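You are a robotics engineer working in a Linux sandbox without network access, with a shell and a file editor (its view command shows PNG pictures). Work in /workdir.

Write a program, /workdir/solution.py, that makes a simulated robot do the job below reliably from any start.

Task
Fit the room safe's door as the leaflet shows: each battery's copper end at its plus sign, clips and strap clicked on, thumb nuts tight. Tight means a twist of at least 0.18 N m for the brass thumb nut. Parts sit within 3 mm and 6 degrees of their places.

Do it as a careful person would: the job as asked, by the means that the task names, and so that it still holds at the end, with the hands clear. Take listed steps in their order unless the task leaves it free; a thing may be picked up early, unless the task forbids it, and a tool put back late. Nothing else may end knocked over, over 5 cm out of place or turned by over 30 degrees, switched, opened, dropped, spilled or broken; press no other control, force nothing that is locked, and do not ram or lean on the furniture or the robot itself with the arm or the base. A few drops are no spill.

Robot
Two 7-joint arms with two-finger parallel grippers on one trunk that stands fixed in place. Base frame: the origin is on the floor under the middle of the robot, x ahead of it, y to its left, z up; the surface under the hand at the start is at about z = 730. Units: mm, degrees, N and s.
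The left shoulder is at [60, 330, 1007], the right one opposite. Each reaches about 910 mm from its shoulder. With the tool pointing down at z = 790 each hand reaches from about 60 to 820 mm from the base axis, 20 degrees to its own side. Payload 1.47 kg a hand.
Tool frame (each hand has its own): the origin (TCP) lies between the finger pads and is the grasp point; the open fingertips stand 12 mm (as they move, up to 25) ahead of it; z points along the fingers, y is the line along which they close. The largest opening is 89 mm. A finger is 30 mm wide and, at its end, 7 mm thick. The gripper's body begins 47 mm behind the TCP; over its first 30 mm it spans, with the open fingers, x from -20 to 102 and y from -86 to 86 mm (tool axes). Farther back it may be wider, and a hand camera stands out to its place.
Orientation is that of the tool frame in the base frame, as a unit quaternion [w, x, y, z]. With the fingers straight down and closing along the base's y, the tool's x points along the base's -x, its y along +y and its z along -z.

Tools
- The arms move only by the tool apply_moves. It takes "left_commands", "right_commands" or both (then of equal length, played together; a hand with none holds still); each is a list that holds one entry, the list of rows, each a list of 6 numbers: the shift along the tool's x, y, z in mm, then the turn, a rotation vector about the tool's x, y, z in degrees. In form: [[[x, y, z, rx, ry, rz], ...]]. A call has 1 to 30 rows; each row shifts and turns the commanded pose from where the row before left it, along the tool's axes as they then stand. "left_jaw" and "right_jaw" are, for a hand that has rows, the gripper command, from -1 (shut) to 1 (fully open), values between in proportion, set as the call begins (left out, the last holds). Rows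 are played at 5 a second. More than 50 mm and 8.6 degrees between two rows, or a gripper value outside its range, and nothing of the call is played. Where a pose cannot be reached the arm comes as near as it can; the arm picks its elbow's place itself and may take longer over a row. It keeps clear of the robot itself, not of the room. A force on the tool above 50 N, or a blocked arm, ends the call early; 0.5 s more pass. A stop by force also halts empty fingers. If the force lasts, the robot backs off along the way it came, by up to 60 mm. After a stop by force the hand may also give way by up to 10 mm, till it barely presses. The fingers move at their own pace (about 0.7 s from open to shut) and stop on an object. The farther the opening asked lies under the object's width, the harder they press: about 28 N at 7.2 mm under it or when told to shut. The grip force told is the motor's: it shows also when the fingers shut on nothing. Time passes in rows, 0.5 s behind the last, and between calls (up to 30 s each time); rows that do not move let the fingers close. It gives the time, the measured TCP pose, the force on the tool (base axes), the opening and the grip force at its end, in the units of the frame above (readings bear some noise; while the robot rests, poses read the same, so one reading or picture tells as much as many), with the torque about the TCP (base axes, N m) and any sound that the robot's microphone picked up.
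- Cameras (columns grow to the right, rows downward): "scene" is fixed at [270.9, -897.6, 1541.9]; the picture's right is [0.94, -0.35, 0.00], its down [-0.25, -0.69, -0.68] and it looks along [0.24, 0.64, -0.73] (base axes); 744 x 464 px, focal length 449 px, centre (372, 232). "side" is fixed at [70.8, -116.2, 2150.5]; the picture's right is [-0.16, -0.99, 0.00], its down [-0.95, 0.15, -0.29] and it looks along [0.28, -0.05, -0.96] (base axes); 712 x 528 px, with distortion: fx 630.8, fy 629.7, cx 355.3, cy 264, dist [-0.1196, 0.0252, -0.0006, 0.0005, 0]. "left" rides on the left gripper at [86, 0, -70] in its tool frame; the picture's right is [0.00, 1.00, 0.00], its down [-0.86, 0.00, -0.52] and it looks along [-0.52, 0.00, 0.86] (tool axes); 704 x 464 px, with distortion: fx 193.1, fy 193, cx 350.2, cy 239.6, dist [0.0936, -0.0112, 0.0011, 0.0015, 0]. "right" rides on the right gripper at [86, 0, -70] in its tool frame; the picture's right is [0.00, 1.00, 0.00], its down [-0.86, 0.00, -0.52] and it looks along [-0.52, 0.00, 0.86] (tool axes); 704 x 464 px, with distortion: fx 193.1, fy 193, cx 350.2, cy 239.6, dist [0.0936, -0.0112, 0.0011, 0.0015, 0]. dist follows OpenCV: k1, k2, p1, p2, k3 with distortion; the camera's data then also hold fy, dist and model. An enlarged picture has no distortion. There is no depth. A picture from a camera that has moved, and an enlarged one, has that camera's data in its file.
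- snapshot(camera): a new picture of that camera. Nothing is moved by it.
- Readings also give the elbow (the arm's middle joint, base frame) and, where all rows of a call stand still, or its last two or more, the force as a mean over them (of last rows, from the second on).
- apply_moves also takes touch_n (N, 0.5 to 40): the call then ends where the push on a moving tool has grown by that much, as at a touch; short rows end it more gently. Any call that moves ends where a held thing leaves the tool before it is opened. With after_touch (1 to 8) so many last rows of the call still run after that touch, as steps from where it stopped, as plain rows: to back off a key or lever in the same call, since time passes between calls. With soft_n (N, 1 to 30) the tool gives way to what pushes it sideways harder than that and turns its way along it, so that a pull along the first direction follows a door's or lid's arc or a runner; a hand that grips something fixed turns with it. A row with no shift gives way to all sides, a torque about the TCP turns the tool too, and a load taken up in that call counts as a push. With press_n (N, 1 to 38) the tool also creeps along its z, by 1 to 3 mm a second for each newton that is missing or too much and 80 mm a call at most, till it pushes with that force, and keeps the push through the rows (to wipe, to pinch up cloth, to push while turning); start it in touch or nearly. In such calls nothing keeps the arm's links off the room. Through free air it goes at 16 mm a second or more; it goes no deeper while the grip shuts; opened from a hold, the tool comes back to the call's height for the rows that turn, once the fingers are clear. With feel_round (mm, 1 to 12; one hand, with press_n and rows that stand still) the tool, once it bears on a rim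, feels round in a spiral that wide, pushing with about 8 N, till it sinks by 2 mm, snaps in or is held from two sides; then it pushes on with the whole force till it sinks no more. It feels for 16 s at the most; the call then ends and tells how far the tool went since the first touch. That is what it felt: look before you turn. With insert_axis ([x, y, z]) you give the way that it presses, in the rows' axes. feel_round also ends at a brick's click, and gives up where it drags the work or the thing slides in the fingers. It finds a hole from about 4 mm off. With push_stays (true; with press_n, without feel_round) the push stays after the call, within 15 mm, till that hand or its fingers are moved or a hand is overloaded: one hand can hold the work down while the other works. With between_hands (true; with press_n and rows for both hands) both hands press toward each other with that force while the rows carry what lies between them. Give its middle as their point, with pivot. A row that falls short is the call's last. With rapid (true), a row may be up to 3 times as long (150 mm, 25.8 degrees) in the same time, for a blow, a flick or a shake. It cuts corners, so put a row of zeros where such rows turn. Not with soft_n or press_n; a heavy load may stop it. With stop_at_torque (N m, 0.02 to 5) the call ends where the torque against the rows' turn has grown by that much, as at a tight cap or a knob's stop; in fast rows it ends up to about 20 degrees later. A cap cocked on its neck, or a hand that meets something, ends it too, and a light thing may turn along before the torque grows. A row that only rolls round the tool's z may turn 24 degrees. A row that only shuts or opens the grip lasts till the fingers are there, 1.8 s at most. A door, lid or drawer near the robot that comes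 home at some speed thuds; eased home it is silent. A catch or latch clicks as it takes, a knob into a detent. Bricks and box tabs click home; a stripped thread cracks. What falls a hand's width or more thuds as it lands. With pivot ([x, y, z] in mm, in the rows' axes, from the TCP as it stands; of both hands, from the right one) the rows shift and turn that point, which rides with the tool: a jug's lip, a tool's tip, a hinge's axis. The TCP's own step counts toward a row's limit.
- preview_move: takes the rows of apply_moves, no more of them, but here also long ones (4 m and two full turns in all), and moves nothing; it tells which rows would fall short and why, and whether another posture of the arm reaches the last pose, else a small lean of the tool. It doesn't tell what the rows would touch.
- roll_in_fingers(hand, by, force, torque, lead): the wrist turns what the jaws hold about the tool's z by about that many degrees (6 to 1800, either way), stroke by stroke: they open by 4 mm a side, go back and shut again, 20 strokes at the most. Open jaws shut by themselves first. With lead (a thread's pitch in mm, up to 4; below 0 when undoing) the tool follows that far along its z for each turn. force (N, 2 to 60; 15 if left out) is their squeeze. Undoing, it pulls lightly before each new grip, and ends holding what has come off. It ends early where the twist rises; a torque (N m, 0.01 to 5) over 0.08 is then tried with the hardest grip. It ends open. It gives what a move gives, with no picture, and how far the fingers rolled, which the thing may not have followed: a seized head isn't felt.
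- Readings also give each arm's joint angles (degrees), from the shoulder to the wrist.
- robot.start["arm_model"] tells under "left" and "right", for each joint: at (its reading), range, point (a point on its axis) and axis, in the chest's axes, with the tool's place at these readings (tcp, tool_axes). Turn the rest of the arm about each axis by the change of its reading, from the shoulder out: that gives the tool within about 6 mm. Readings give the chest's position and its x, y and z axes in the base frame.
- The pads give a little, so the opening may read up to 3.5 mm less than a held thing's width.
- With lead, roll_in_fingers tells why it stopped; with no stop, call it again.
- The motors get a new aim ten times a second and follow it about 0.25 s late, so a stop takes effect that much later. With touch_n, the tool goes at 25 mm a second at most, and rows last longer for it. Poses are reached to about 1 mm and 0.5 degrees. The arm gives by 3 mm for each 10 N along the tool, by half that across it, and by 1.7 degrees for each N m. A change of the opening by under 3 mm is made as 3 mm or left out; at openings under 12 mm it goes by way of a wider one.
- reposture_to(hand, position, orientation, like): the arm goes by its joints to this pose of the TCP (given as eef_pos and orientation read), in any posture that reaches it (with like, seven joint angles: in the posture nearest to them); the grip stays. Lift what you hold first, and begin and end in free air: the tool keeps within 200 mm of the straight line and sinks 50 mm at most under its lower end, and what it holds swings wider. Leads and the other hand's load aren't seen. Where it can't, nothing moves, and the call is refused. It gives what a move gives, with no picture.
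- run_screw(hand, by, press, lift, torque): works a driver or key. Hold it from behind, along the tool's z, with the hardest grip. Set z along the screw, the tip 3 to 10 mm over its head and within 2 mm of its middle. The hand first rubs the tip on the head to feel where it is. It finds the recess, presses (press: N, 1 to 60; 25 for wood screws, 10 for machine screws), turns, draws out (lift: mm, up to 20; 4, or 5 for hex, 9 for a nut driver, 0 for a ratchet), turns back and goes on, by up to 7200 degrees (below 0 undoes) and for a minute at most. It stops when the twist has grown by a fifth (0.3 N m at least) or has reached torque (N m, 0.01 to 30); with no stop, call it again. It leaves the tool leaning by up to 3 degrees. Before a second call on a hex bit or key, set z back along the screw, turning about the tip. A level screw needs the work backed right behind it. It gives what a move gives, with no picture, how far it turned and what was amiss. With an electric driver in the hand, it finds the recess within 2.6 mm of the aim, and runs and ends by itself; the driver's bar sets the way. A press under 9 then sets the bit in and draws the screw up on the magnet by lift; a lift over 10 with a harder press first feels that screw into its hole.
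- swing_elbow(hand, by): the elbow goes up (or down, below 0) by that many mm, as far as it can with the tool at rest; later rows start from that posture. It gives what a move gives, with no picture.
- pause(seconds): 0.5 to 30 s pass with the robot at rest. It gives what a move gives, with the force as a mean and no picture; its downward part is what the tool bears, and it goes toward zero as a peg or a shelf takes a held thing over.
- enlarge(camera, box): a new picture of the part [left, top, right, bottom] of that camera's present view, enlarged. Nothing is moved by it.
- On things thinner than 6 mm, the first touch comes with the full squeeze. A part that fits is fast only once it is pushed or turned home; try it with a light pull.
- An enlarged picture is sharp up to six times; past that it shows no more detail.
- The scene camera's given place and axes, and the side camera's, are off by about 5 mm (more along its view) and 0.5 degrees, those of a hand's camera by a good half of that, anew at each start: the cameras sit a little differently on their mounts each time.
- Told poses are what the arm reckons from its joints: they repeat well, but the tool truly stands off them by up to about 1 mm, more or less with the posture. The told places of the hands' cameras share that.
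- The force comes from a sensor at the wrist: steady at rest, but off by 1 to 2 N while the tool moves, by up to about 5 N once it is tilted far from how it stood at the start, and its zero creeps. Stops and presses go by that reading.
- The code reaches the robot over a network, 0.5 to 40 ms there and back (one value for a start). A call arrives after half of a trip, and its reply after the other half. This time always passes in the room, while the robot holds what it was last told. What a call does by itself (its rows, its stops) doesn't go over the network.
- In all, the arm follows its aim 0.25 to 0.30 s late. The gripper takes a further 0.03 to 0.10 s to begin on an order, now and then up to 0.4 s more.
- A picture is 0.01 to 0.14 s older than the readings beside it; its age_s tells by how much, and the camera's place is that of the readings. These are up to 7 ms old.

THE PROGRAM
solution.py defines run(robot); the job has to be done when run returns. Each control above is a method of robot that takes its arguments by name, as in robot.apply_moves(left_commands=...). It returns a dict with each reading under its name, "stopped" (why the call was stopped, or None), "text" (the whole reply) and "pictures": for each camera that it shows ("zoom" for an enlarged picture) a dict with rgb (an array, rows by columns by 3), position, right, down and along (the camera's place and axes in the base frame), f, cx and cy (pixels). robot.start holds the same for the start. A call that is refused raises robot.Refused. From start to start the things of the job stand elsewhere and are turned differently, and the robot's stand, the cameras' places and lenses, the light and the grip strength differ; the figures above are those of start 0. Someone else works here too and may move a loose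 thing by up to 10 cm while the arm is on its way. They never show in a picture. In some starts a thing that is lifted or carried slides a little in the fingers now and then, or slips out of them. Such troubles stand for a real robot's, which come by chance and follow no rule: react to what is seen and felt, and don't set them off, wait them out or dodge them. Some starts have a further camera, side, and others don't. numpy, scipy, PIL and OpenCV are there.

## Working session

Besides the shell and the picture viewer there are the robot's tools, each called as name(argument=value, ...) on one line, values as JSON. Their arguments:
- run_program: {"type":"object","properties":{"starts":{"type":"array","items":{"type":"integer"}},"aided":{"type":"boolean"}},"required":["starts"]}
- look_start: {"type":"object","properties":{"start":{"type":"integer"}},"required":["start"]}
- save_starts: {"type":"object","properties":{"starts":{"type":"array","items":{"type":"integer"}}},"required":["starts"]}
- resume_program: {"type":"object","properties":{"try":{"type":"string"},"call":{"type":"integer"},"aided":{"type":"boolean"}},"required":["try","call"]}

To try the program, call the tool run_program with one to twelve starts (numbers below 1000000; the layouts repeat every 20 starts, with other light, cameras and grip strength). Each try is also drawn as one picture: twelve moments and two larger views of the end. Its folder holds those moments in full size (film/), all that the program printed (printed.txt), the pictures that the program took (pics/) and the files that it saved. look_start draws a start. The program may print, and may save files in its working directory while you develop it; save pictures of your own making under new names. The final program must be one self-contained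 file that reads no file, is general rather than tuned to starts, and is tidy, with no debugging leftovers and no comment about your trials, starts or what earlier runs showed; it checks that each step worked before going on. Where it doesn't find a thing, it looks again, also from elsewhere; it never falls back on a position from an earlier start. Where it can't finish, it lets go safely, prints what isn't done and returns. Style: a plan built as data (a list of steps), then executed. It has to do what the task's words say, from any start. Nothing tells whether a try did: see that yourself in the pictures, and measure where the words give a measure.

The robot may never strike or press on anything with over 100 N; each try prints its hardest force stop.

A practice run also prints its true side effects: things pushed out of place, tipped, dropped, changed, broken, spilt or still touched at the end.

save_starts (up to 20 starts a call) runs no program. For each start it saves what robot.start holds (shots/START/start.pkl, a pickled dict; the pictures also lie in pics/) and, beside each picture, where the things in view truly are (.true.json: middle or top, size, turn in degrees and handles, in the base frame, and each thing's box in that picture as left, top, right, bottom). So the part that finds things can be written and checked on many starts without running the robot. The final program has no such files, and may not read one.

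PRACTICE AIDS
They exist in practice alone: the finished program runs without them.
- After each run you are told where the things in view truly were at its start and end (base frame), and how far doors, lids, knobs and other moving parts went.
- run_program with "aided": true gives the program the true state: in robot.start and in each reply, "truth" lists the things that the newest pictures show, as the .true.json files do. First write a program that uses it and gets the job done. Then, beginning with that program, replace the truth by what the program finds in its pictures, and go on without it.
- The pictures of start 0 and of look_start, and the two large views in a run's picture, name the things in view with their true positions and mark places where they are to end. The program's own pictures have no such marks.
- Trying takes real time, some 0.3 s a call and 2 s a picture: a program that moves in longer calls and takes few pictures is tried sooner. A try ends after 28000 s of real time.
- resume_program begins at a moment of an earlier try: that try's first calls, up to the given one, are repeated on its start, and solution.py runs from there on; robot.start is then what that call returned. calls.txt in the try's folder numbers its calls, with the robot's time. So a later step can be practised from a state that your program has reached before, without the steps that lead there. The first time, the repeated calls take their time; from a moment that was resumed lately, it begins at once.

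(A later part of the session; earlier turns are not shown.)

run_program(starts=[72,73,74,75,76,77,78,79])

```text
start 72: the program ran to its end; ended at 781 s after 351 calls; force stops 0; side effects: none; picture: runs/025_start72/film.png
truly, at the start (base frame, mm): safe door middle [469.0, -237.0, 750.0], turned -92.0 degrees; locking bar middle [342.0, -386.0, 745.0], turned 93.0 degrees; locking bar middle [467.0, -449.0, 745.0], turned -155.0 degrees; yoke middle [558.0, -520.0, 738.0], turned -83.0 degrees; large gear middle [540.0, 199.0, 738.0], turned -122.0 degrees; small gear middle [369.0, -17.0, 738.0], turned -30.0 degrees; worm motor middle [383.0, 192.0, 740.0], turned -147.0 degrees; circuit board middle [483.0, 90.0, 739.0], turned -87.0 degrees; key barrel middle [341.0, 72.0, 743.0], turned 32.0 degrees; double-a battery middle [548.0, 29.0, 743.0], turned -90.0 degrees; double-a battery middle [581.0, 29.0, 743.0], turned -90.0 degrees; double-a battery middle [648.0, -136.0, 737.0], turned 65.0 degrees; double-a battery middle [652.0, -52.0, 737.0], turned -172.0 degrees; gear bridge middle [537.0, -675.0, 738.0], turned 2.0 degrees; guide clip middle [336.0, -561.0, 737.0], turned 68.0 degrees; guide clip middle [475.0, -668.0, 737.0], turned 174.0 degrees
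truly, at the end (base frame, mm): safe door middle [469.0, -237.0, 750.0], turned -92.0 degrees; locking bar middle [418.0, -355.0, 754.0], turned -92.0 degrees; locking bar middle [514.0, -358.0, 754.0], turned -92.0 degrees; yoke middle [467.0, -314.0, 765.0], turned -92.0 degrees; large gear middle [472.0, -263.0, 745.0], turned -173.0 degrees; small gear middle [435.0, -262.0, 745.0], turned -46.0 degrees; worm motor middle [504.0, -235.0, 745.0], turned -92.0 degrees; circuit board middle [419.0, -207.0, 750.0], turned -92.0 degrees; key barrel middle [542.0, -193.0, 748.0], turned -4.0 degrees; double-a battery middle [461.0, -132.0, 744.0], turned -92.0 degrees; double-a battery middle [483.0, -133.0, 744.0], turned 88.0 degrees; double-a battery middle [439.0, -132.0, 744.0], turned 89.0 degrees; double-a battery middle [505.0, -133.0, 744.0], turned -93.0 degrees; gear bridge middle [469.0, -263.0, 765.0], turned 88.0 degrees; guide clip middle [417.0, -364.0, 755.0], turned 88.0 degrees; guide clip middle [513.0, -367.0, 755.0], turned 88.0 degrees
The safe's door is fitted.

start 73: the program ran to its end; ended at 1048 s after 471 calls; force stops 0; side effects: none; picture: runs/025_start73/film.png
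truly, at the start (base frame, mm): safe door middle [508.0, -244.0, 750.0], turned -170.0 degrees; locking bar middle [365.0, -443.0, 745.0], turned 49.0 degrees; locking bar middle [418.0, -661.0, 745.0], turned 40.0 degrees; yoke middle [599.0, -609.0, 738.0], turned 135.0 degrees; large gear middle [414.0, 59.0, 738.0], turned 102.0 degrees; small gear middle [409.0, 222.0, 738.0], turned 128.0 degrees; worm motor middle [492.0, -43.0, 740.0], turned -103.0 degrees; circuit board middle [476.0, 151.0, 739.0], turned -4.0 degrees; key barrel middle [416.0, 138.0, 743.0], turned -163.0 degrees; double-a battery middle [583.0, -75.0, 737.0], turned 89.0 degrees; double-a battery middle [526.0, 59.0, 743.0], turned -88.0 degrees; double-a battery middle [716.0, 45.0, 737.0], turned -31.0 degrees; double-a battery middle [697.0, 102.0, 737.0], turned 176.0 degrees; gear bridge middle [509.0, -500.0, 738.0], turned 77.0 degrees; guide clip middle [339.0, -644.0, 737.0], turned 157.0 degrees; guide clip middle [360.0, -571.0, 737.0], turned -94.0 degrees
truly, at the end (base frame, mm): safe door middle [508.0, -244.0, 750.0], turned -170.0 degrees; locking bar middle [383.0, -218.0, 754.0], turned -170.0 degrees; locking bar middle [399.0, -312.0, 754.0], turned -170.0 degrees; yoke middle [432.0, -258.0, 765.0], turned -170.0 degrees; large gear middle [484.0, -252.0, 745.0], turned 44.0 degrees; small gear middle [477.0, -216.0, 745.0], turned 88.0 degrees; worm motor middle [518.0, -277.0, 745.0], turned -170.0 degrees; circuit board middle [528.0, -189.0, 750.0], turned -170.0 degrees; key barrel middle [566.0, -307.0, 748.0], turned 144.0 degrees; double-a battery middle [616.0, -258.0, 744.0], turned -169.0 degrees; double-a battery middle [613.0, -236.0, 744.0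], turned 11.0 degrees; double-a battery middle [605.0, -194.0, 744.0], turned 10.0 degrees; double-a battery middle [609.0, -214.0, 744.0], turned -170.0 degrees; gear bridge middle [484.0, -249.0, 765.0], turned -170.0 degrees; guide clip middle [390.0, -314.0, 755.0], turned -170.0 degrees; guide clip middle [373.0, -219.0, 755.0], turned 10.0 degrees
The safe's door is fitted.

start 74: the program ran to its end; ended at 808 s after 375 calls; force stops 0; side effects: none; picture: runs/025_start74/film.png
truly, at the start (base frame, mm): safe door middle [464.0, -267.0, 750.0], turned -91.0 degrees; locking bar middle [309.0, -513.0, 745.0], turned -107.0 degrees; locking bar middle [533.0, -698.0, 745.0], turned -30.0 degrees; yoke middle [382.0, -521.0, 738.0], turned 15.0 degrees; large gear middle [314.0, -183.0, 738.0], turned -46.0 degrees; small gear middle [348.0, 185.0, 738.0], turned 86.0 degrees; worm motor middle [347.0, 125.0, 740.0], turned 30.0 degrees; circuit board middle [502.0, 194.0, 739.0], turned -50.0 degrees; key barrel middle [566.0, -64.0, 743.0], turned 178.0 degrees; double-a battery middle [385.0, 19.0, 743.0], turned -92.0 degrees; double-a battery middle [437.0, -65.0, 737.0], turned -158.0 degrees; double-a battery middle [492.0, 69.0, 737.0], turned 0.0 degrees; double-a battery middle [624.0, 20.0, 737.0], turned 118.0 degrees; gear bridge middle [492.0, -539.0, 738.0], turned 137.0 degrees; guide clip middle [427.0, -718.0, 737.0], turned -24.0 degrees; guide clip middle [418.0, -657.0, 737.0], turned -10.0 degrees
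truly, at the end (base frame, mm): safe door middle [464.0, -268.0, 750.0], turned -91.0 degrees; locking bar middle [413.0, -386.0, 754.0], turned -91.0 degrees; locking bar middle [509.0, -388.0, 754.0], turned -91.0 degrees; yoke middle [462.0, -346.0, 765.0], turned 89.0 degrees; large gear middle [467.0, -294.0, 745.0], turned -68.0 degrees; small gear middle [430.0, -293.0, 745.0], turned 24.0 degrees; worm motor middle [498.0, -265.0, 745.0], turned -91.0 degrees; circuit board middle [415.0, -239.0, 750.0], turned -91.0 degrees; key barrel middle [537.0, -224.0, 748.0], turned 112.0 degrees; double-a battery middle [478.0, -165.0, 744.0], turned 89.0 degrees; double-a battery middle [500.0, -165.0, 744.0], turned -91.0 degrees; double-a battery middle [455.0, -164.0, 744.0], turned -91.0 degrees; double-a battery middle [433.0, -163.0, 744.0], turned 89.0 degrees; gear bridge middle [463.0, -294.0, 765.0], turned 89.0 degrees; guide clip middle [509.0, -398.0, 755.0], turned -91.0 degrees; guide clip middle [413.0, -396.0, 755.0], turned -91.0 degrees
The safe's door is fitted.

start 75: the program ran to its end; ended at 803 s after 367 calls; force stops 0; side effects: none; picture: runs/025_start75/film.png
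truly, at the start (base frame, mm): safe door middle [450.0, -260.0, 750.0], turned -78.0 degrees; locking bar middle [623.0, -329.0, 745.0], turned 112.0 degrees; locking bar middle [670.0, -603.0, 745.0], turned 100.0 degrees; yoke middle [426.0, -719.0, 738.0], turned 129.0 degrees; large gear middle [494.0, 163.0, 738.0], turned 112.0 degrees; small gear middle [462.0, 74.0, 738.0], turned 145.0 degrees; worm motor middle [382.0, 49.0, 740.0], turned -45.0 degrees; circuit board middle [748.0, 88.0, 739.0], turned 89.0 degrees; key barrel middle [427.0, 175.0, 743.0], turned -18.0 degrees; double-a battery middle [516.0, -61.0, 737.0], turned -9.0 degrees; double-a battery middle [566.0, 56.0, 737.0], turned -1.0 degrees; double-a battery middle [708.0, 1.0, 737.0], turned -33.0 degrees; double-a battery middle [633.0, -130.0, 737.0], turned -8.0 degrees; gear bridge middle [434.0, -534.0, 738.0], turned -84.0 degrees; guide clip middle [361.0, -628.0, 737.0], turned 9.0 degrees; guide clip middle [555.0, -544.0, 737.0], turned 73.0 degrees
truly, at the end (base frame, mm): safe door middle [450.0, -260.0, 750.0], turned -78.0 degrees; locking bar middle [522.0, -367.0, 754.0], turned -78.0 degrees; locking bar middle [428.0, -386.0, 754.0], turned -79.0 degrees; yoke middle [467.0, -336.0, 765.0], turned 102.0 degrees; large gear middle [460.0, -284.0, 745.0], turned 59.0 degrees; small gear middle [424.0, -292.0, 745.0], turned 114.0 degrees; worm motor middle [483.0, -250.0, 745.0], turned -78.0 degrees; circuit board middle [396.0, -243.0, 750.0], turned -78.0 degrees; key barrel middle [511.0, -200.0, 748.0], turned -70.0 degrees; double-a battery middle [461.0, -151.0, 744.0], turned -78.0 degrees; double-a battery middle [417.0, -160.0, 744.0], turned -78.0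 degrees; double-a battery middle [396.0, -166.0, 744.0], turned 102.0 degrees; double-a battery middle [439.0, -156.0, 744.0], turned 102.0 degrees; gear bridge middle [457.0, -285.0, 765.0], turned -78.0 degrees; guide clip middle [524.0, -376.0, 755.0], turned -78.0 degrees; guide clip middle [430.0, -396.0, 755.0], turned 102.0 degrees
The safe's door is fitted.

start 76: the program ran to its end; ended at 873 s after 381 calls; force stops 0; side effects: none; picture: runs/025_start76/film.png
truly, at the start (base frame, mm): safe door middle [462.0, -216.0, 750.0], turned -94.0 degrees; locking bar middle [669.0, -521.0, 745.0], turned 14.0 degrees; locking bar middle [369.0, -518.0, 745.0], turned -120.0 degrees; yoke middle [489.0, -552.0, 738.0], turned 30.0 degrees; large gear middle [312.0, -364.0, 738.0], turned -174.0 degrees; small gear middle [320.0, -244.0, 738.0], turned -4.0 degrees; worm motor middle [600.0, -105.0, 740.0], turned -92.0 degrees; circuit board middle [405.0, 157.0, 739.0], turned 6.0 degrees; key barrel middle [705.0, 119.0, 743.0], turned -23.0 degrees; double-a battery middle [351.0, -1.0, 737.0], turned -30.0 degrees; double-a battery middle [499.0, 53.0, 737.0], turned 15.0 degrees; double-a battery middle [558.0, 8.0, 743.0], turned -88.0 degrees; double-a battery middle [694.0, 36.0, 737.0], turned -102.0 degrees; gear bridge middle [580.0, -552.0, 738.0], turned -4.0 degrees; guide clip middle [344.0, -721.0, 737.0], turned -44.0 degrees; guide clip middle [386.0, -643.0, 737.0], turned -76.0 degrees
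truly, at the end (base frame, mm): safe door middle [462.0, -216.0, 750.0], turned -94.0 degrees; locking bar middle [501.0, -338.0, 754.0], turned -94.0 degrees; locking bar middle [405.0, -331.0, 754.0], turned -94.0 degrees; yoke middle [456.0, -293.0, 765.0], turned 86.0 degrees; large gear middle [464.0, -242.0, 745.0], turned -163.0 degrees; small gear middle [427.0, -239.0, 745.0], turned -24.0 degrees; worm motor middle [496.0, -215.0, 745.0], turned -94.0 degrees; circuit board middle [414.0, -184.0, 750.0], turned -94.0 degrees; key barrel middle [537.0, -175.0, 748.0], turned -32.0 degrees; double-a battery middle [503.0, -114.0, 744.0], turned -94.0 degrees; double-a battery middle [481.0, -112.0, 744.0], turned 86.0 degrees; double-a battery middle [459.0, -111.0, 744.0], turned -94.0 degrees; double-a battery middle [437.0, -110.0, 744.0], turned 86.0 degrees; gear bridge middle [460.0, -242.0, 765.0], turned 86.0 degrees; guide clip middle [500.0, -348.0, 755.0], turned 86.0 degrees; guide clip middle [404.0, -340.0, 755.0], turned 86.0 degrees
The safe's door is fitted.

start 77: the program ran to its end; ended at 853 s after 375 calls; force stops 0; side effects: none; picture: runs/025_start77/film.png
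truly, at the start (base frame, mm): safe door middle [512.0, -316.0, 750.0], turned 7.0 degrees; locking bar middle [384.0, -526.0, 745.0], turned -124.0 degrees; locking bar middle [464.0, -523.0, 745.0], turned -92.0 degrees; yoke middle [472.0, -679.0, 738.0], turned -179.0 degrees; large gear middle [460.0, 129.0, 738.0], turned -126.0 degrees; small gear middle [417.0, -87.0, 738.0], turned -111.0 degrees; worm motor middle [347.0, 42.0, 740.0], turned -118.0 degrees; circuit board middle [425.0, 43.0, 739.0], turned 71.0 degrees; key barrel middle [607.0, -121.0, 743.0], turned -137.0 degrees; double-a battery middle [547.0, -144.0, 737.0], turned -162.0 degrees; double-a battery middle [496.0, -72.0, 737.0], turned -49.0 degrees; double-a battery middle [582.0, 77.0, 737.0], turned 136.0 degrees; double-a battery middle [710.0, -12.0, 737.0], turned -27.0 degrees; gear bridge middle [531.0, -608.0, 738.0], turned -5.0 degrees; guide clip middle [336.0, -618.0, 737.0], turned 29.0 degrees; guide clip middle [399.0, -715.0, 737.0], turned -121.0 degrees
truly, at the end (base frame, mm): safe door middle [512.0, -317.0, 750.0], turned 7.0 degrees; locking bar middle [636.0, -350.0, 754.0], turned 7.0 degrees; locking bar middle [623.0, -255.0, 754.0], turned 7.0 degrees; yoke middle [589.0, -307.0, 765.0], turned -173.0 degrees; large gear middle [537.0, -310.0, 745.0], turned 169.0 degrees; small gear middle [541.0, -347.0, 745.0], turned -139.0 degrees; worm motor middle [504.0, -284.0, 745.0], turned 7.0 degrees; circuit board middle [490.0, -370.0, 750.0], turned 7.0 degrees; key barrel middle [457.0, -251.0, 748.0], turned -164.0 degrees; double-a battery middle [407.0, -319.0, 744.0], turned -173.0 degrees; double-a battery middle [403.0, -297.0, 744.0], turned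 7.0 degrees; double-a battery middle [409.0, -341.0, 744.0], turned 7.0 degrees; double-a battery middle [412.0, -362.0, 744.0], turned -173.0 degrees; gear bridge middle [537.0, -314.0, 765.0], turned 7.0 degrees; guide clip middle [645.0, -349.0, 755.0], turned 7.0 degrees; guide clip middle [633.0, -253.0, 755.0], turned 7.0 degrees
The safe's door is fitted.

start 78: the program ran to its end; ended at 782 s after 359 calls; force stops 0; side effects: none; picture: runs/025_start78/film.png
truly, at the start (base frame, mm): safe door middle [493.0, -159.0, 750.0], turned -90.0 degrees; locking bar middle [410.0, -621.0, 745.0], turned 80.0 degrees; locking bar middle [573.0, -387.0, 745.0], turned 174.0 degrees; yoke middle [644.0, -206.0, 738.0], turned 151.0 degrees; large gear middle [427.0, 194.0, 738.0], turned -35.0 degrees; small gear middle [429.0, 293.0, 738.0], turned 23.0 degrees; worm motor middle [344.0, -49.0, 740.0], turned -120.0 degrees; circuit board middle [694.0, 302.0, 739.0], turned -28.0 degrees; key barrel middle [367.0, 50.0, 743.0], turned -169.0 degrees; double-a battery middle [505.0, 96.0, 743.0], turned -113.0 degrees; double-a battery middle [560.0, 199.0, 737.0], turned -18.0 degrees; double-a battery middle [652.0, 56.0, 737.0], turned -74.0 degrees; double-a battery middle [719.0, 97.0, 737.0], turned -43.0 degrees; gear bridge middle [403.0, -462.0, 738.0], turned -10.0 degrees; guide clip middle [333.0, -531.0, 737.0], turned -112.0 degrees; guide clip middle [577.0, -435.0, 737.0], turned 109.0 degrees
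truly, at the end (base frame, mm): safe door middle [493.0, -160.0, 750.0], turned -90.0 degrees; locking bar middle [541.0, -280.0, 754.0], turned -90.0 degrees; locking bar middle [445.0, -280.0, 754.0], turned -90.0 degrees; yoke middle [494.0, -238.0, 765.0], turned 90.0 degrees; large gear middle [497.0, -186.0, 745.0], turned -69.0 degrees; small gear middle [460.0, -185.0, 745.0], turned -20.0 degrees; worm motor middle [528.0, -157.0, 745.0], turned -90.0 degrees; circuit board middle [444.0, -131.0, 750.0], turned -90.0 degrees; key barrel middle [565.0, -114.0, 748.0], turned 161.0 degrees; double-a battery middle [482.0, -55.0, 744.0], turned -90.0 degrees; double-a battery middle [504.0, -55.0, 744.0], turned 90.0 degrees; double-a battery middle [526.0, -55.0, 744.0], turned -90.0 degrees; double-a battery middle [460.0, -55.0, 744.0], turned 90.0 degrees; gear bridge middle [493.0, -186.0, 765.0], turned 90.0 degrees; guide clip middle [445.0, -288.0, 755.0], turned 90.0 degrees; guide clip middle [541.0, -288.0, 755.0], turned -90.0 degrees
The safe's door is fitted.

start 79: the program ran to its end; ended at 792 s after 352 calls; force stops 0; side effects: none; picture: runs/025_start79/film.png
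truly, at the start (base frame, mm): safe door middle [381.0, -293.0, 750.0], turned -88.0 degrees; locking bar middle [233.0, -521.0, 745.0], turned -67.0 degrees; locking bar middle [482.0, -743.0, 745.0], turned 100.0 degrees; yoke middle [346.0, -721.0, 738.0], turned -96.0 degrees; large gear middle [232.0, -248.0, 738.0], turned 63.0 degrees; small gear middle [226.0, -89.0, 738.0], turned 168.0 degrees; worm motor middle [292.0, 141.0, 740.0], turned 147.0 degrees; circuit board middle [424.0, 135.0, 739.0], turned 85.0 degrees; key barrel middle [519.0, -124.0, 743.0], turned -7.0 degrees; double-a battery middle [249.0, 40.0, 737.0], turned -55.0 degrees; double-a battery middle [509.0, -80.0, 737.0], turned 0.0 degrees; double-a battery middle [375.0, -73.0, 743.0], turned -103.0 degrees; double-a battery middle [585.0, -10.0, 737.0], turned 130.0 degrees; gear bridge middle [438.0, -512.0, 738.0], turned -86.0 degrees; guide clip middle [239.0, -816.0, 737.0], turned 108.0 degrees; guide clip middle [313.0, -792.0, 737.0], turned -123.0 degrees
truly, at the end (base frame, mm): safe door middle [381.0, -293.0, 750.0], turned -88.0 degrees; locking bar middle [337.0, -413.0, 754.0], turned -88.0 degrees; locking bar middle [434.0, -410.0, 754.0], turned -88.0 degrees; yoke middle [384.0, -370.0, 765.0], turned -88.0 degrees; large gear middle [386.0, -318.0, 745.0], turned 37.0 degrees; small gear middle [350.0, -319.0, 745.0], turned 126.0 degrees; worm motor middle [416.0, -288.0, 745.0], turned -88.0 degrees; circuit board middle [331.0, -266.0, 750.0], turned -88.0 degrees; key barrel middle [452.0, -243.0, 748.0], turned -29.0 degrees; double-a battery middle [410.0, -187.0, 744.0], turned -88.0 degrees; double-a battery middle [366.0, -189.0, 744.0], turned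 -88.0 degrees; double-a battery middle [344.0, -189.0, 744.0], turned 92.0 degrees; double-a battery middle [388.0, -189.0, 744.0], turned 92.0 degrees; gear bridge middle [383.0, -318.0, 765.0], turned -88.0 degrees; guide clip middle [434.0, -419.0, 755.0], turned 92.0 degrees; guide clip middle [338.0, -423.0, 755.0], turned -88.0 degrees
The safe's door is fitted.
```

```bash
cd /workdir && ls && python rep.py 025 2>&1 | head -150
```

```text
build.py
dev.py
dimfit.py
dn.py
doorfit.py
ed.py
hv.py
lib0.py
lib1.py
mont.py
partfit.py
pics
redoor.py
refit.py
rep.py
rep2.sh
runs
s1.py
s2.py
s3.py
s4.py
s5.py
shots
solution.py
src
start0
t.py
t10.py
t11.py
t12.py
t13.py
t14.py
t15.py
t16.py
t17.py
t18.py
t19.py
t2.py
t20.py
t21.py
t22.py
t23.py
t24.py
t25.py
t26.py
t27.py
t28.py
t29.py
t3.py
t30.py
t31.py
t32.py
t33.py
t34.py
t35.py
t4.py
t5.py
t6.py
t7.py
t8.py
t8b.py
t9.py
tmem.py
tmp
truth.py
unused.py
x_collect.py
x_dev.py
x_drop.py
x_survey.py
x_tmp.py
x_tumble.py
== runs/025_start72
   battery strap 366.4      down [-0.06 -0.75  1.73] [1.9, -0.4, 0.4]
   battery strap 366.4      seated 0.82 [0.08 0.27 1.43] [-0.33  0.13 -0.17]
   second thumb nut 599.5   seated 0.45 [-0.5  -1.19  1.24] [0.7  0.6  2.36]
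   second thumb nut 599.5   seated 0.4 [0.11 0.5  0.11] [ 0.44 -0.25 -0.44]
   second thumb nut 599.5   seated 0.48 [-0.41  0.15 -0.02] [-0.04 -0.26  0.  ]
   second thumb nut 599.5   seated 0.68 [-0.57  0.39  2.29] [-0.1   0.37  2.78]
   second thumb nut 599.5   seated 0.68 [-0.87  1.42  4.05] [-0.36 -0.34 -0.11]
   second thumb nut 599.5   seated 0.76 [-0.11  1.35 -0.59] [-0.33 -0.5   1.3 ]
   second thumb nut 599.5   The safe's door is fitted.
   second thumb nut 599.5   MEM 260 MB cpu 52
== runs/025_start73
   first clip 103.4         down [ 0.2  -0.09  1.76] [-0.1, 0.0, 0.5]
   yoke 151.2               load 0.64 0.81 0.82 1 [-0.01 -0.03 -1.34] [ 0.05  0.   -0.13] 13.9
   key barrel 170.4         key barrel: the right arm didn't get there (stopped in row 16 (right hand): the held thing left the tool; the commanded pose is now the measured one)
   key barrel 182.3         identify key barrel [(0.26, array([ 571., -303.,  753.]), 86), (0.26, array([ 569., -305.,  745.]), 78), (0.25, array([ 569., -303.,  755.]), 72)]
   key barrel 182.3         identify key barrel [(0.56, array([ 564., -265.,  749.]), 58), (0.43, array([ 565., -265.,  750.]), 67), (0.34, array([ 566., -267.,  746.]), 102)]
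   key barrel 182.3         identify key barrel [(0.64, array([ 564., -265.,  749.]), 61), (0.34, array([ 565., -265.,  750.]), 71), (0.33, array([ 564., -265.,  751.]), 47)]
   key barrel 182.3         ferry right 21.7 50 9 60.6 [ 523.98 -386.32  731.73] 10.0 pick 13.0 put 40.0
   key barrel 182.3         identify key barrel [(0.76, array([ 525., -386.,  743.]), 0), (0.35, array([ 527., -388.,  744.]), 9), (0.33, array([ 527., -390.,  745.]), 19)]
   key barrel 182.3         identify key barrel [(0.82, array([ 525., -386.,  743.]), 0), (0.24, array([ 524., -388.,  743.]), 9), (0.23, array([ 527., -385.,  743.]), 11)]
   circuit board 417.8      load 0.15 0.68 0.76 1 [ 0.03 -0.05 -5.36] [-0.01 -0.05  0.21] 16.1
   battery 1 440.4          grip 50 14 39.7 0.1 [0.1, -0.1, 0.1] [31.9, 37.3, -6.6, 100.9, 6.4, 42.0, 22.1]
   battery 1 440.4          battery 1: the fingers didn't close on the battery
   battery 1 446.0          identify battery [(0.85, array([645., -27., 737.]), 0), (0.38, array([645., -31., 743.]), 0), (0.32, array([648., -30., 743.]), 1)]
   battery 1 446.0          identify battery [(0.83, array([646., -27., 737.]), 0), (0.3, array([646., -27., 736.]), 5), (0.23, array([645., -27., 734.]), 10)]
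   battery 1 446.0          down [1.63 0.23 5.62] [-0.4, 0.1, 1.0]
   battery 1 446.0          again0 [-0.77  0.13 -0.18] [1.9, 1.1, 0.2]
   battery 3 534.0          ferry left 50 0 14 21.7 [561.97 -25.27 730.  ] 0.0 pick 0.0 put 0.0
   battery 3 534.0          load 0.25 0.91 0.92 1 [-0.01  0.06 -1.23] [0.   0.01 0.38] 49.9
   battery 4 585.0          ferry right 14 20 14 67.7 [582.04 -45.3  730.  ] 0.0 pick 20.0 put 20.0
   battery strap 620.5      ferry left 18 0 14 16.1 [442.04 134.8  730.  ] 0.0 pick 0.0 put 0.0
   second thumb nut 864.6   The safe's door is fitted.
   second thumb nut 864.6   MEM 267 MB cpu 173
== runs/025_start74
   first clip 98.0          grip 33.6 14 23.7 0.0 [0.0, -0.4, 0.0] [-39.0, 30.1, -8.0, 113.7, 6.6, 36.5, -27.2]
   first clip 98.0          first clip: the fingers didn't close on the clip
   first clip 105.0         identify clip [(0.69, array([ 350., -672.,  737.]), 0), (0.46, array([ 420., -660.,  742.]), 3), (0.43, array([ 419., -661.,  747.]), 11)]
   first clip 105.0         identify clip [(0.8, array([ 351., -672.,  738.]), 0), (0.55, array([ 351., -671.,  738.]), 90), (0.39, array([ 351., -672.,  738.]), 90)]
   first clip 105.0         down [ 0.2  -0.2   1.71] [0.3, -0.6, 0.6]
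   first clip 105.0         seated 0.47 [-0.28  1.18 -0.22] [-0.77 -0.86 -1.78]
   first clip 105.0         seated 0.72 [-0.52  0.16  1.31] [ 0.15 -0.19  0.14]
   large gear 264.4         seated 0.51 [ 0.3  -0.17  0.19] [-0.33  0.3   1.72]
   second thumb nut 599.8   ferry right 25.2 10 14 35.0 [ 622.01 -538.51  730.  ] 0.0 pick 10.0 put 10.0
   second thumb nut 599.8   seated 0.46 [-0.94 -1.39  1.68] [ 0.68 -0.07  3.31]
   second thumb nut 599.8   seated 0.0 [ 0.  0. -0.] [-0.  0.  0.]
   second thumb nut 599.8   seated 0.6 [-1.1  -0.16 -2.23] [-0.3  -0.2   0.11]
   second thumb nut 599.8   seated 0.3 [0.04 0.06 0.44] [ 0.24 -0.19 -1.38]
   second thumb nut 599.8   seated 0.11 [-1.29  1.11  0.1 ] [-0.17 -0.25  2.57]
   second thumb nut 599.8   seated 0.46 [-0.24 -0.13  0.39] [-0.09 -0.08  1.46]
   second thumb nut 599.8   seated 0.64 [-0.98 -1.15  2.98] [ 0.3  -0.02 -0.17]
   second thumb nut 599.8   seated 0.84 [-0.75  0.04 -2.89] [-0.01 -1.35 -0.92]
   second thumb nut 599.8   seated 0.63 [-0.63  1.48  4.  ] [-0.38 -0.45 -0.23]
   second thumb nut 599.8   seated 0.66 [-0.23  1.37 -0.75] [-0.35 -0.69  1.27]
   battery 2 802.4          The safe's door is fitted.
   battery 2 802.4          MEM 279 MB cpu 76
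== runs/025_start75
   first locking bar 8.6    see locking bar 0.51 [-1.24 -2.2  -0.22] [-0.02 -0.01  0.84]
   first clip 106.3         down [ 0.11 -0.46  1.88] [-0.1, 0.3, 0.8]
   second clip 135.0        down [ 0.18 -0.24  1.51] [0.5, 0.1, 0.3]
   motor 192.9              down [0.04 0.58 3.47] [0.0, 0.9, 0.1]
   motor 192.9              again0 [-0.06  0.48  0.57] [-0.6, 0.9, 0.8]
   circuit board 252.0      ferry left 16 10 14 39.4 [486.42  94.82 730.  ] 0.0 pick 10.0 put 10.0
   battery 4 354.8          ferry right 14 10 14 45.3 [606.35 -85.25 730.  ] 0.0 pick 10.0 put 10.0
   second thumb nut 619.0   seated 0.55 [ 0.08  1.91 -1.78] [-0.7  -0.62 -2.01]
   second thumb nut 619.0   seated 0.89 [-0.16 -0.03  1.32] [ 0.3  -0.33 -0.09]
   second thumb nut 619.0   seated 0.68 [0.38 0.45 1.55] [ 0.28 -0.7   0.25]
   second thumb nut 619.0   seated 0.46 [0.18 0.17 0.02] [ 0.29 -0.12  1.16]
   second thumb nut 619.0   seated 0.43 [-0.59  0.26 -0.04] [-0.13 -0.23 -0.32]
   second thumb nut 619.0   seated 0.61 [-0.83 -0.87  1.69] [ 0.24 -0.8  -1.64]
   second thumb nut 619.0   The safe's door is fitted.
   second thumb nut 619.0   MEM 267 MB cpu 57
== runs/025_start76
   second locking bar 82.5  see locking bar 0.01 [0.   1.02 0.  ] [ 0.   -0.    0.17]
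   second locking bar 82.5  second locking bar: the locking bar isn't where it was
   second locking bar 87.2  identify locking bar [(0.7, array([ 449., -467.,  745.]), 0), (0.48, array([ 451., -463.,  742.]), 0), (0.45, array([ 448., -470.,  748.]), 2)]
   second locking bar 87.2  identify locking bar [(0.62, array([ 450., -464.,  744.]), 0), (0.29, array([ 450., -463.,  732.]), 180), (0.28, array([ 450., -462.,  729.]), 176)]
   second locking bar 87.2  seated 0.49 [ 0.29  1.04 -0.63] [-0.55 -0.15 -2.15]
   second clip 198.7        down [ 0.53 -0.47  1.52] [-0.5, 0.3, 0.3]
   battery 2 376.6          down [ 0.12 -0.59  6.32] [-0.3, -0.1, -0.4]
   battery 2 376.6          again0 [ 1.22 -0.59  5.92] [-1.2, 0.3, 6.6]
   battery 2 376.6          again1 [1.28 0.01 4.12] [-0.4, 0.0, -0.1]
   battery 2 376.6          again1 [0.28 1.01 3.72] [-1.3, 1.5, 5.4]
   battery 2 376.6          again2 [0.36 0.41 0.22] [-0.5, -0.2, -0.7]
   battery 4 431.6          down [-0.1  -1.11  6.05] [-0.5, -0.2, -0.3]
   battery 4 431.6          again0 [ 0.7  -0.31  5.35] [-2.0, 1.4, 8.6]
   battery 4 431.6          again1 [0.76 0.69 5.25] [-0.4, -0.1, 0.2]
   battery 4 431.6          again1 [-0.64  0.99 -0.35] [-0.5, 0.0, -0.6]
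   battery strap 461.3      seated 0.81 [ 0.13 -0.29  1.32] [0.22 0.06 0.01]
   second thumb nut 686.9   seated 0.73 [-0.35 -0.16  1.48] [0.37 0.02 0.38]
   second thumb nut 686.9   seated 0.31 [-0.15 -0.1   0.06] [ 0.45 -0.34  0.24]
   second thumb nut 686.9   seated 0.15 [-0.02 -0.75  0.68] [ 0.03 -0.4  -0.23]
   second thumb nut 686.9   seated 0.5 [-0.47 -0.06  0.05] [ 0.02 -0.16 -0.2 ]
   second thumb nut 686.9   seated 0.71 [0.56 0.37 1.74] [-0.09 -0.43  1.04]
   second thumb nut 686.9   seated 0.58 [-0.89  0.46  2.14] [-0.12  0.74 -4.53]
   small gear 862.6         The safe's door is fitted.
   small gear 862.6         MEM 266 MB cpu 109
== runs/025_start77
   first locking bar 9.2    see locking bar 0.0 [-0.02 -1.68  0.  ] [-0.    0.   -0.58]
   first locking bar 9.2    first locking bar: the locking bar isn't where it was
   first locking bar 66.3   identify locking bar [(0.68, array([ 421., -574.,  746.]), 0), (0.57, array([ 416., -573.,  740.]), 90), (0.37, array([ 428., -574.,  740.]), 90)]
   first locking bar 66.3   identify locking bar [(0.63, array([ 420., -573.,  745.]), 0), (0.32, array([ 414., -572.,  738.]), 90), (0.3, array([ 420., -573.,  741.]), 0)]
   motor 261.1              ferry left 24 0 14 14.5 [359.31  38.14 729.8 ] 0.0 pick 0.0 put 0.0
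   battery 4 421.4          ferry right 14 0 14 44.5 [599.24 -82.29 730.  ] 0.0 pick 0.0 put 0.0
   battery strap 460.4      load 0.72 0.85 0.88 1 [ 0.04 -0.21  0.83] [ 0.1   0.   -0.16] 18.0
   second thumb nut 671.9   seated 0.23 [ 0.22 -0.03 -0.04] [0.07 0.11 0.25]
   second thumb nut 671.9   seated 0.49 [-0.1  -0.1   0.11] [ 0.08 -0.44  0.1 ]
   second thumb nut 671.9   seated 0.45 [ 0.44 -0.33  0.23] [-0.16  0.18 -0.69]
   second thumb nut 671.9   The safe's door is fitted.
   second thumb nut 671.9   MEM 273 MB cpu 111
== runs/025_start78
   first locking bar 8.9    see locking bar 0.47 [-0.04  5.53 -0.21] [0.01 0.04 6.37]
   second clip 129.4        down [-0.3   0.23  1.76] [0.1, 0.1, 0.8]
   circuit board 262.1      door 0.78 [-2.54  1.62  0.3 ] [ 0.03 -0.07  0.02] 729.02
   battery 4 334.2          ferry left 14 30 14 61.4 [455.75 122.63 730.  ] 0.0 pick 30.0 put 30.0
   first thumb nut 423.3    down [0.39 0.46 1.74] [0.0, 0.5, 0.3]
   second thumb nut 594.9   seated 0.73 [-0.37 -0.12  1.56] [ 0.35  0.04 -0.02]
   second thumb nut 594.9   seated 0.65 [0.55 0.28 1.45] [ 0.11 -1.08 -0.16]
   second thumb nut 594.9   seated 0.37 [-0.14  0.27 -0.09] [ 0.46 -0.33 -0.51]
   second thumb nut 594.9   seated 0.23 [ 0.22 -0.2  -0.2 ] [ 0.13  0.15 -1.24]
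   second thumb nut 594.9   seated 0.43 [-0.16  0.09  0.44] [ 0.11 -0.08 -0.44]
   second thumb nut 594.9   seated 0.57 [-0.83 -1.46  3.06] [ 0.38 -0.54 -0.41]
   small gear 772.0         The safe's door is fitted.
   small gear 772.0         MEM 279 MB cpu 55
== runs/025_start79
   first clip 102.3         down [-0.08 -1.24  1.62] [0.1, 0.2, 0.1]
   small gear 205.2         see small gear 0.0 [-0.13  0.03  0.  ] [-0.   -0.   -0.06]
   small gear 205.2         small gear: the small gear isn't where it was
   small gear 207.7         identify small gear [(0.43, array([ 225., -148.,  738.]), 180), (0.38, array([ 225., -149.,  740.]), 130), (0.35, array([ 224., -149.,  741.]), 0)]
   small gear 207.7         identify small gear [(0.69, array([ 222., -150.,  738.]), 0), (0.32, array([ 222., -150.,  732.]), 180), (0.28, array([ 224., -148.,  739.]), 180)]
   small gear 207.7         seated 0.45 [-0.57  1.05  0.05] [-0.6  -1.27 -2.24]
   small gear 207.7         seated 0.51 [0.07 0.3  0.17] [-0.22 -0.37 -0.2 ]
   large gear 282.3         grip 47.45 14 44.4 21.4 [-0.7, -0.5, 3.0] [14.4, -18.4, 15.3, 175.5, 7.7, 32.5, -11.4]
   second thumb nut 604.5   seated 0.5 [-0.41  1.18 -0.11] [-0.61 -2.35 -1.78]
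   second thumb nut 604.5   seated 0.37 [0.2  0.33 0.19] [ 0.06  0.06 -0.76]
   second thumb nut 604.5   seated 0.29 [-0.18 -0.54  0.47] [ 0.31  0.16 -0.58]
   second thumb nut 604.5   seated 0.44 [-0.2  -0.1   0.27] [-0.04 -0.02  0.26]
   second thumb nut 604.5   seated 0.66 [-0.66 -0.99  2.47] [ 0.26  0.3  -0.3 ]
   second thumb nut 604.5   seated 0.66 [-0.92  0.28  2.21] [-0.07 -0.54  0.71]
   second thumb nut 604.5   seated 0.54 [0.32 1.85 2.38] [-0.48  0.18  0.11]
   second thumb nut 604.5   seated 0.64 [-0.93  1.8  -1.73] [-0.49 -1.63 -0.35]
   battery 4 786.1          The safe's door is fitted.
   battery 4 786.1          MEM 285 MB cpu 172
```

```bash
cd /workdir && cat tmp/t3.txt | tail -40
```

```text
0 3.3 22.3 door 0.68 leaf 0.80 rack 0.63 [] err [2.14 2.37 2.44] low [('large gear', 0.61), ('locking bar', 0.64), ('motor', 0.64)]
1 3.0 22.6 door 0.67 leaf 0.74 rack 0.63 [] err [2.02 3.41 5.12] low [('locking bar', 0.44), ('motor', 0.55), ('locking bar', 0.67)]
2 2.9 22.1 door 0.72 leaf 0.84 rack 0.70 [] err [3.02 3.3  3.5 ] low [('large gear', 0.57), ('small gear', 0.61), ('locking bar', 0.64)]
3 2.7 22.3 door 0.68 leaf 0.74 rack 0.65 [] err [4.   4.21 4.41] low [('locking bar', np.float32(0.48)), ('motor', np.float32(0.5)), ('gear bridge', 0.56)]
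yaw locking bar [  0.    -0.01 113.72] 118.0
4 3.1 22.9 door 0.68 leaf 0.80 rack 0.68 [] err [2.88 3.53 4.24] low [('large gear', 0.51), ('locking bar', 0.56), ('motor', 0.64)]
5 2.9 22.2 door 0.73 leaf 0.81 rack 0.70 [] err [2.94 3.08 3.19] low [('large gear', 0.53), ('motor', 0.61), ('locking bar', 0.66)]
6 2.6 21.7 door 0.72 leaf 0.82 rack 0.71 [] err [2.83 2.97 3.06] low [('circuit board', np.float32(0.49)), ('large gear', 0.62), ('small gear', 0.68)]
7 2.9 23.5 door 0.71 leaf 0.67 rack 0.70 [] err [3.03 3.08 3.22] low [('large gear', 0.56), ('locking bar', 0.6), ('small gear', 0.64)]
yaw guide clip [ 0.    0.   42.62] -133.0
8 3.4 21.1 door 0.70 leaf 0.80 rack 0.63 [] err [3.1  3.11 3.16] low [('large gear', 0.56), ('locking bar', 0.59), ('gear bridge', 0.6)]
9 3.0 21.8 door 0.71 leaf 0.80 rack 0.68 [] err [2.24 2.66 2.75] low [('large gear', 0.55), ('locking bar', 0.59), ('small gear', 0.6)]
yaw worm motor [ -0.01  -0.01 147.05] 153.0
10 2.9 20.8 door 0.70 leaf 0.81 rack 0.69 [] err [1.83 2.24 2.78] low [('motor', np.float32(0.49)), ('large gear', 0.55), ('small gear', 0.59)]
11 2.6 21.0 door 0.71 leaf 0.80 rack 0.67 [] err [3.12 3.13 3.39] low [('large gear', 0.62), ('locking bar', 0.66), ('small gear', 0.69)]
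yaw worm motor [  -0.     -0.01 -150.54] -147.0
12 2.7 22.2 door 0.70 leaf 0.82 rack 0.71 [] err [3.82 4.07 4.14] low [('motor', 0.63), ('small gear', 0.63), ('large gear', 0.68)]
13 3.7 26.9 door 0.71 leaf 0.81 rack 0.68 [] err [3.28 3.69 4.25] low [('small gear', 0.55), ('large gear', 0.56), ('locking bar', 0.62)]
14 8.0 74.7 door 0.69 leaf 0.83 rack 0.66 [] err [2.79 2.98 4.51] low [('small gear', 0.57), ('locking bar', 0.6), ('large gear', 0.63)]
15 6.6 38.2 door 0.68 leaf 0.82 rack 0.71 [] err [3.57 3.63 4.04] low [('locking bar', 0.45), ('small gear', 0.61), ('large gear', np.float64(0.63))]
```

```bash
cd /workdir; ls runs/025_start73 runs/025_start73/film | head -60; ps aux | grep python | head; wc -l src/*
```

```text
runs/025_start73:
calls.txt
film
film.png
log.pkl
notes.txt
p1.pkl
p10.pkl
p100.pkl
p101.pkl
p102.pkl
p103.pkl
p104.pkl
p105.pkl
p106.pkl
p107.pkl
p108.pkl
p109.pkl
p11.pkl
p110.pkl
p111.pkl
p112.pkl
p113.pkl
p114.pkl
p115.pkl
p116.pkl
p117.pkl
p118.pkl
p119.pkl
p12.pkl
p120.pkl
p121.pkl
p122.pkl
p123.pkl
p124.pkl
p125.pkl
p126.pkl
p127.pkl
p128.pkl
p129.pkl
p13.pkl
p130.pkl
p131.pkl
p132.pkl
p133.pkl
p134.pkl
p135.pkl
p136.pkl
p137.pkl
p138.pkl
p139.pkl
p14.pkl
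p140.pkl
p141.pkl
p142.pkl
p143.pkl
p144.pkl
p145.pkl
p15.pkl
p16.pkl
agent     7979  0.0  0.0   4320  2680 ?        S    00:48   0:00 grep python
   161 src/a_geometry.py
   196 src/b_shapes.py
   274 src/c_models.py
   410 src/d_vision.py
   214 src/e_arm.py
   209 src/f_bench.py
   308 src/g_holds.py
   208 src/h_look.py
    14 src/head.py
   359 src/i_work.py
  2353 total
```

```bash
cd /workdir && ls runs/025_start73/film; ls runs/025_start73 | grep -v pkl; df -h /workdir | tail -1; du -sh runs
```

```text
00_0s.png
01_22s.png
02_80s.png
03_107s.png
04_138s.png
05_174s.png
06_282s.png
07_367s.png
08_465s.png
09_580s.png
10_876s.png
11_1048s.png
calls.txt
film
film.png
notes.txt
pics
printed.txt
solution.py
/dev/vda        252G  9.5G   72G  12% /
7.8G	runs
```

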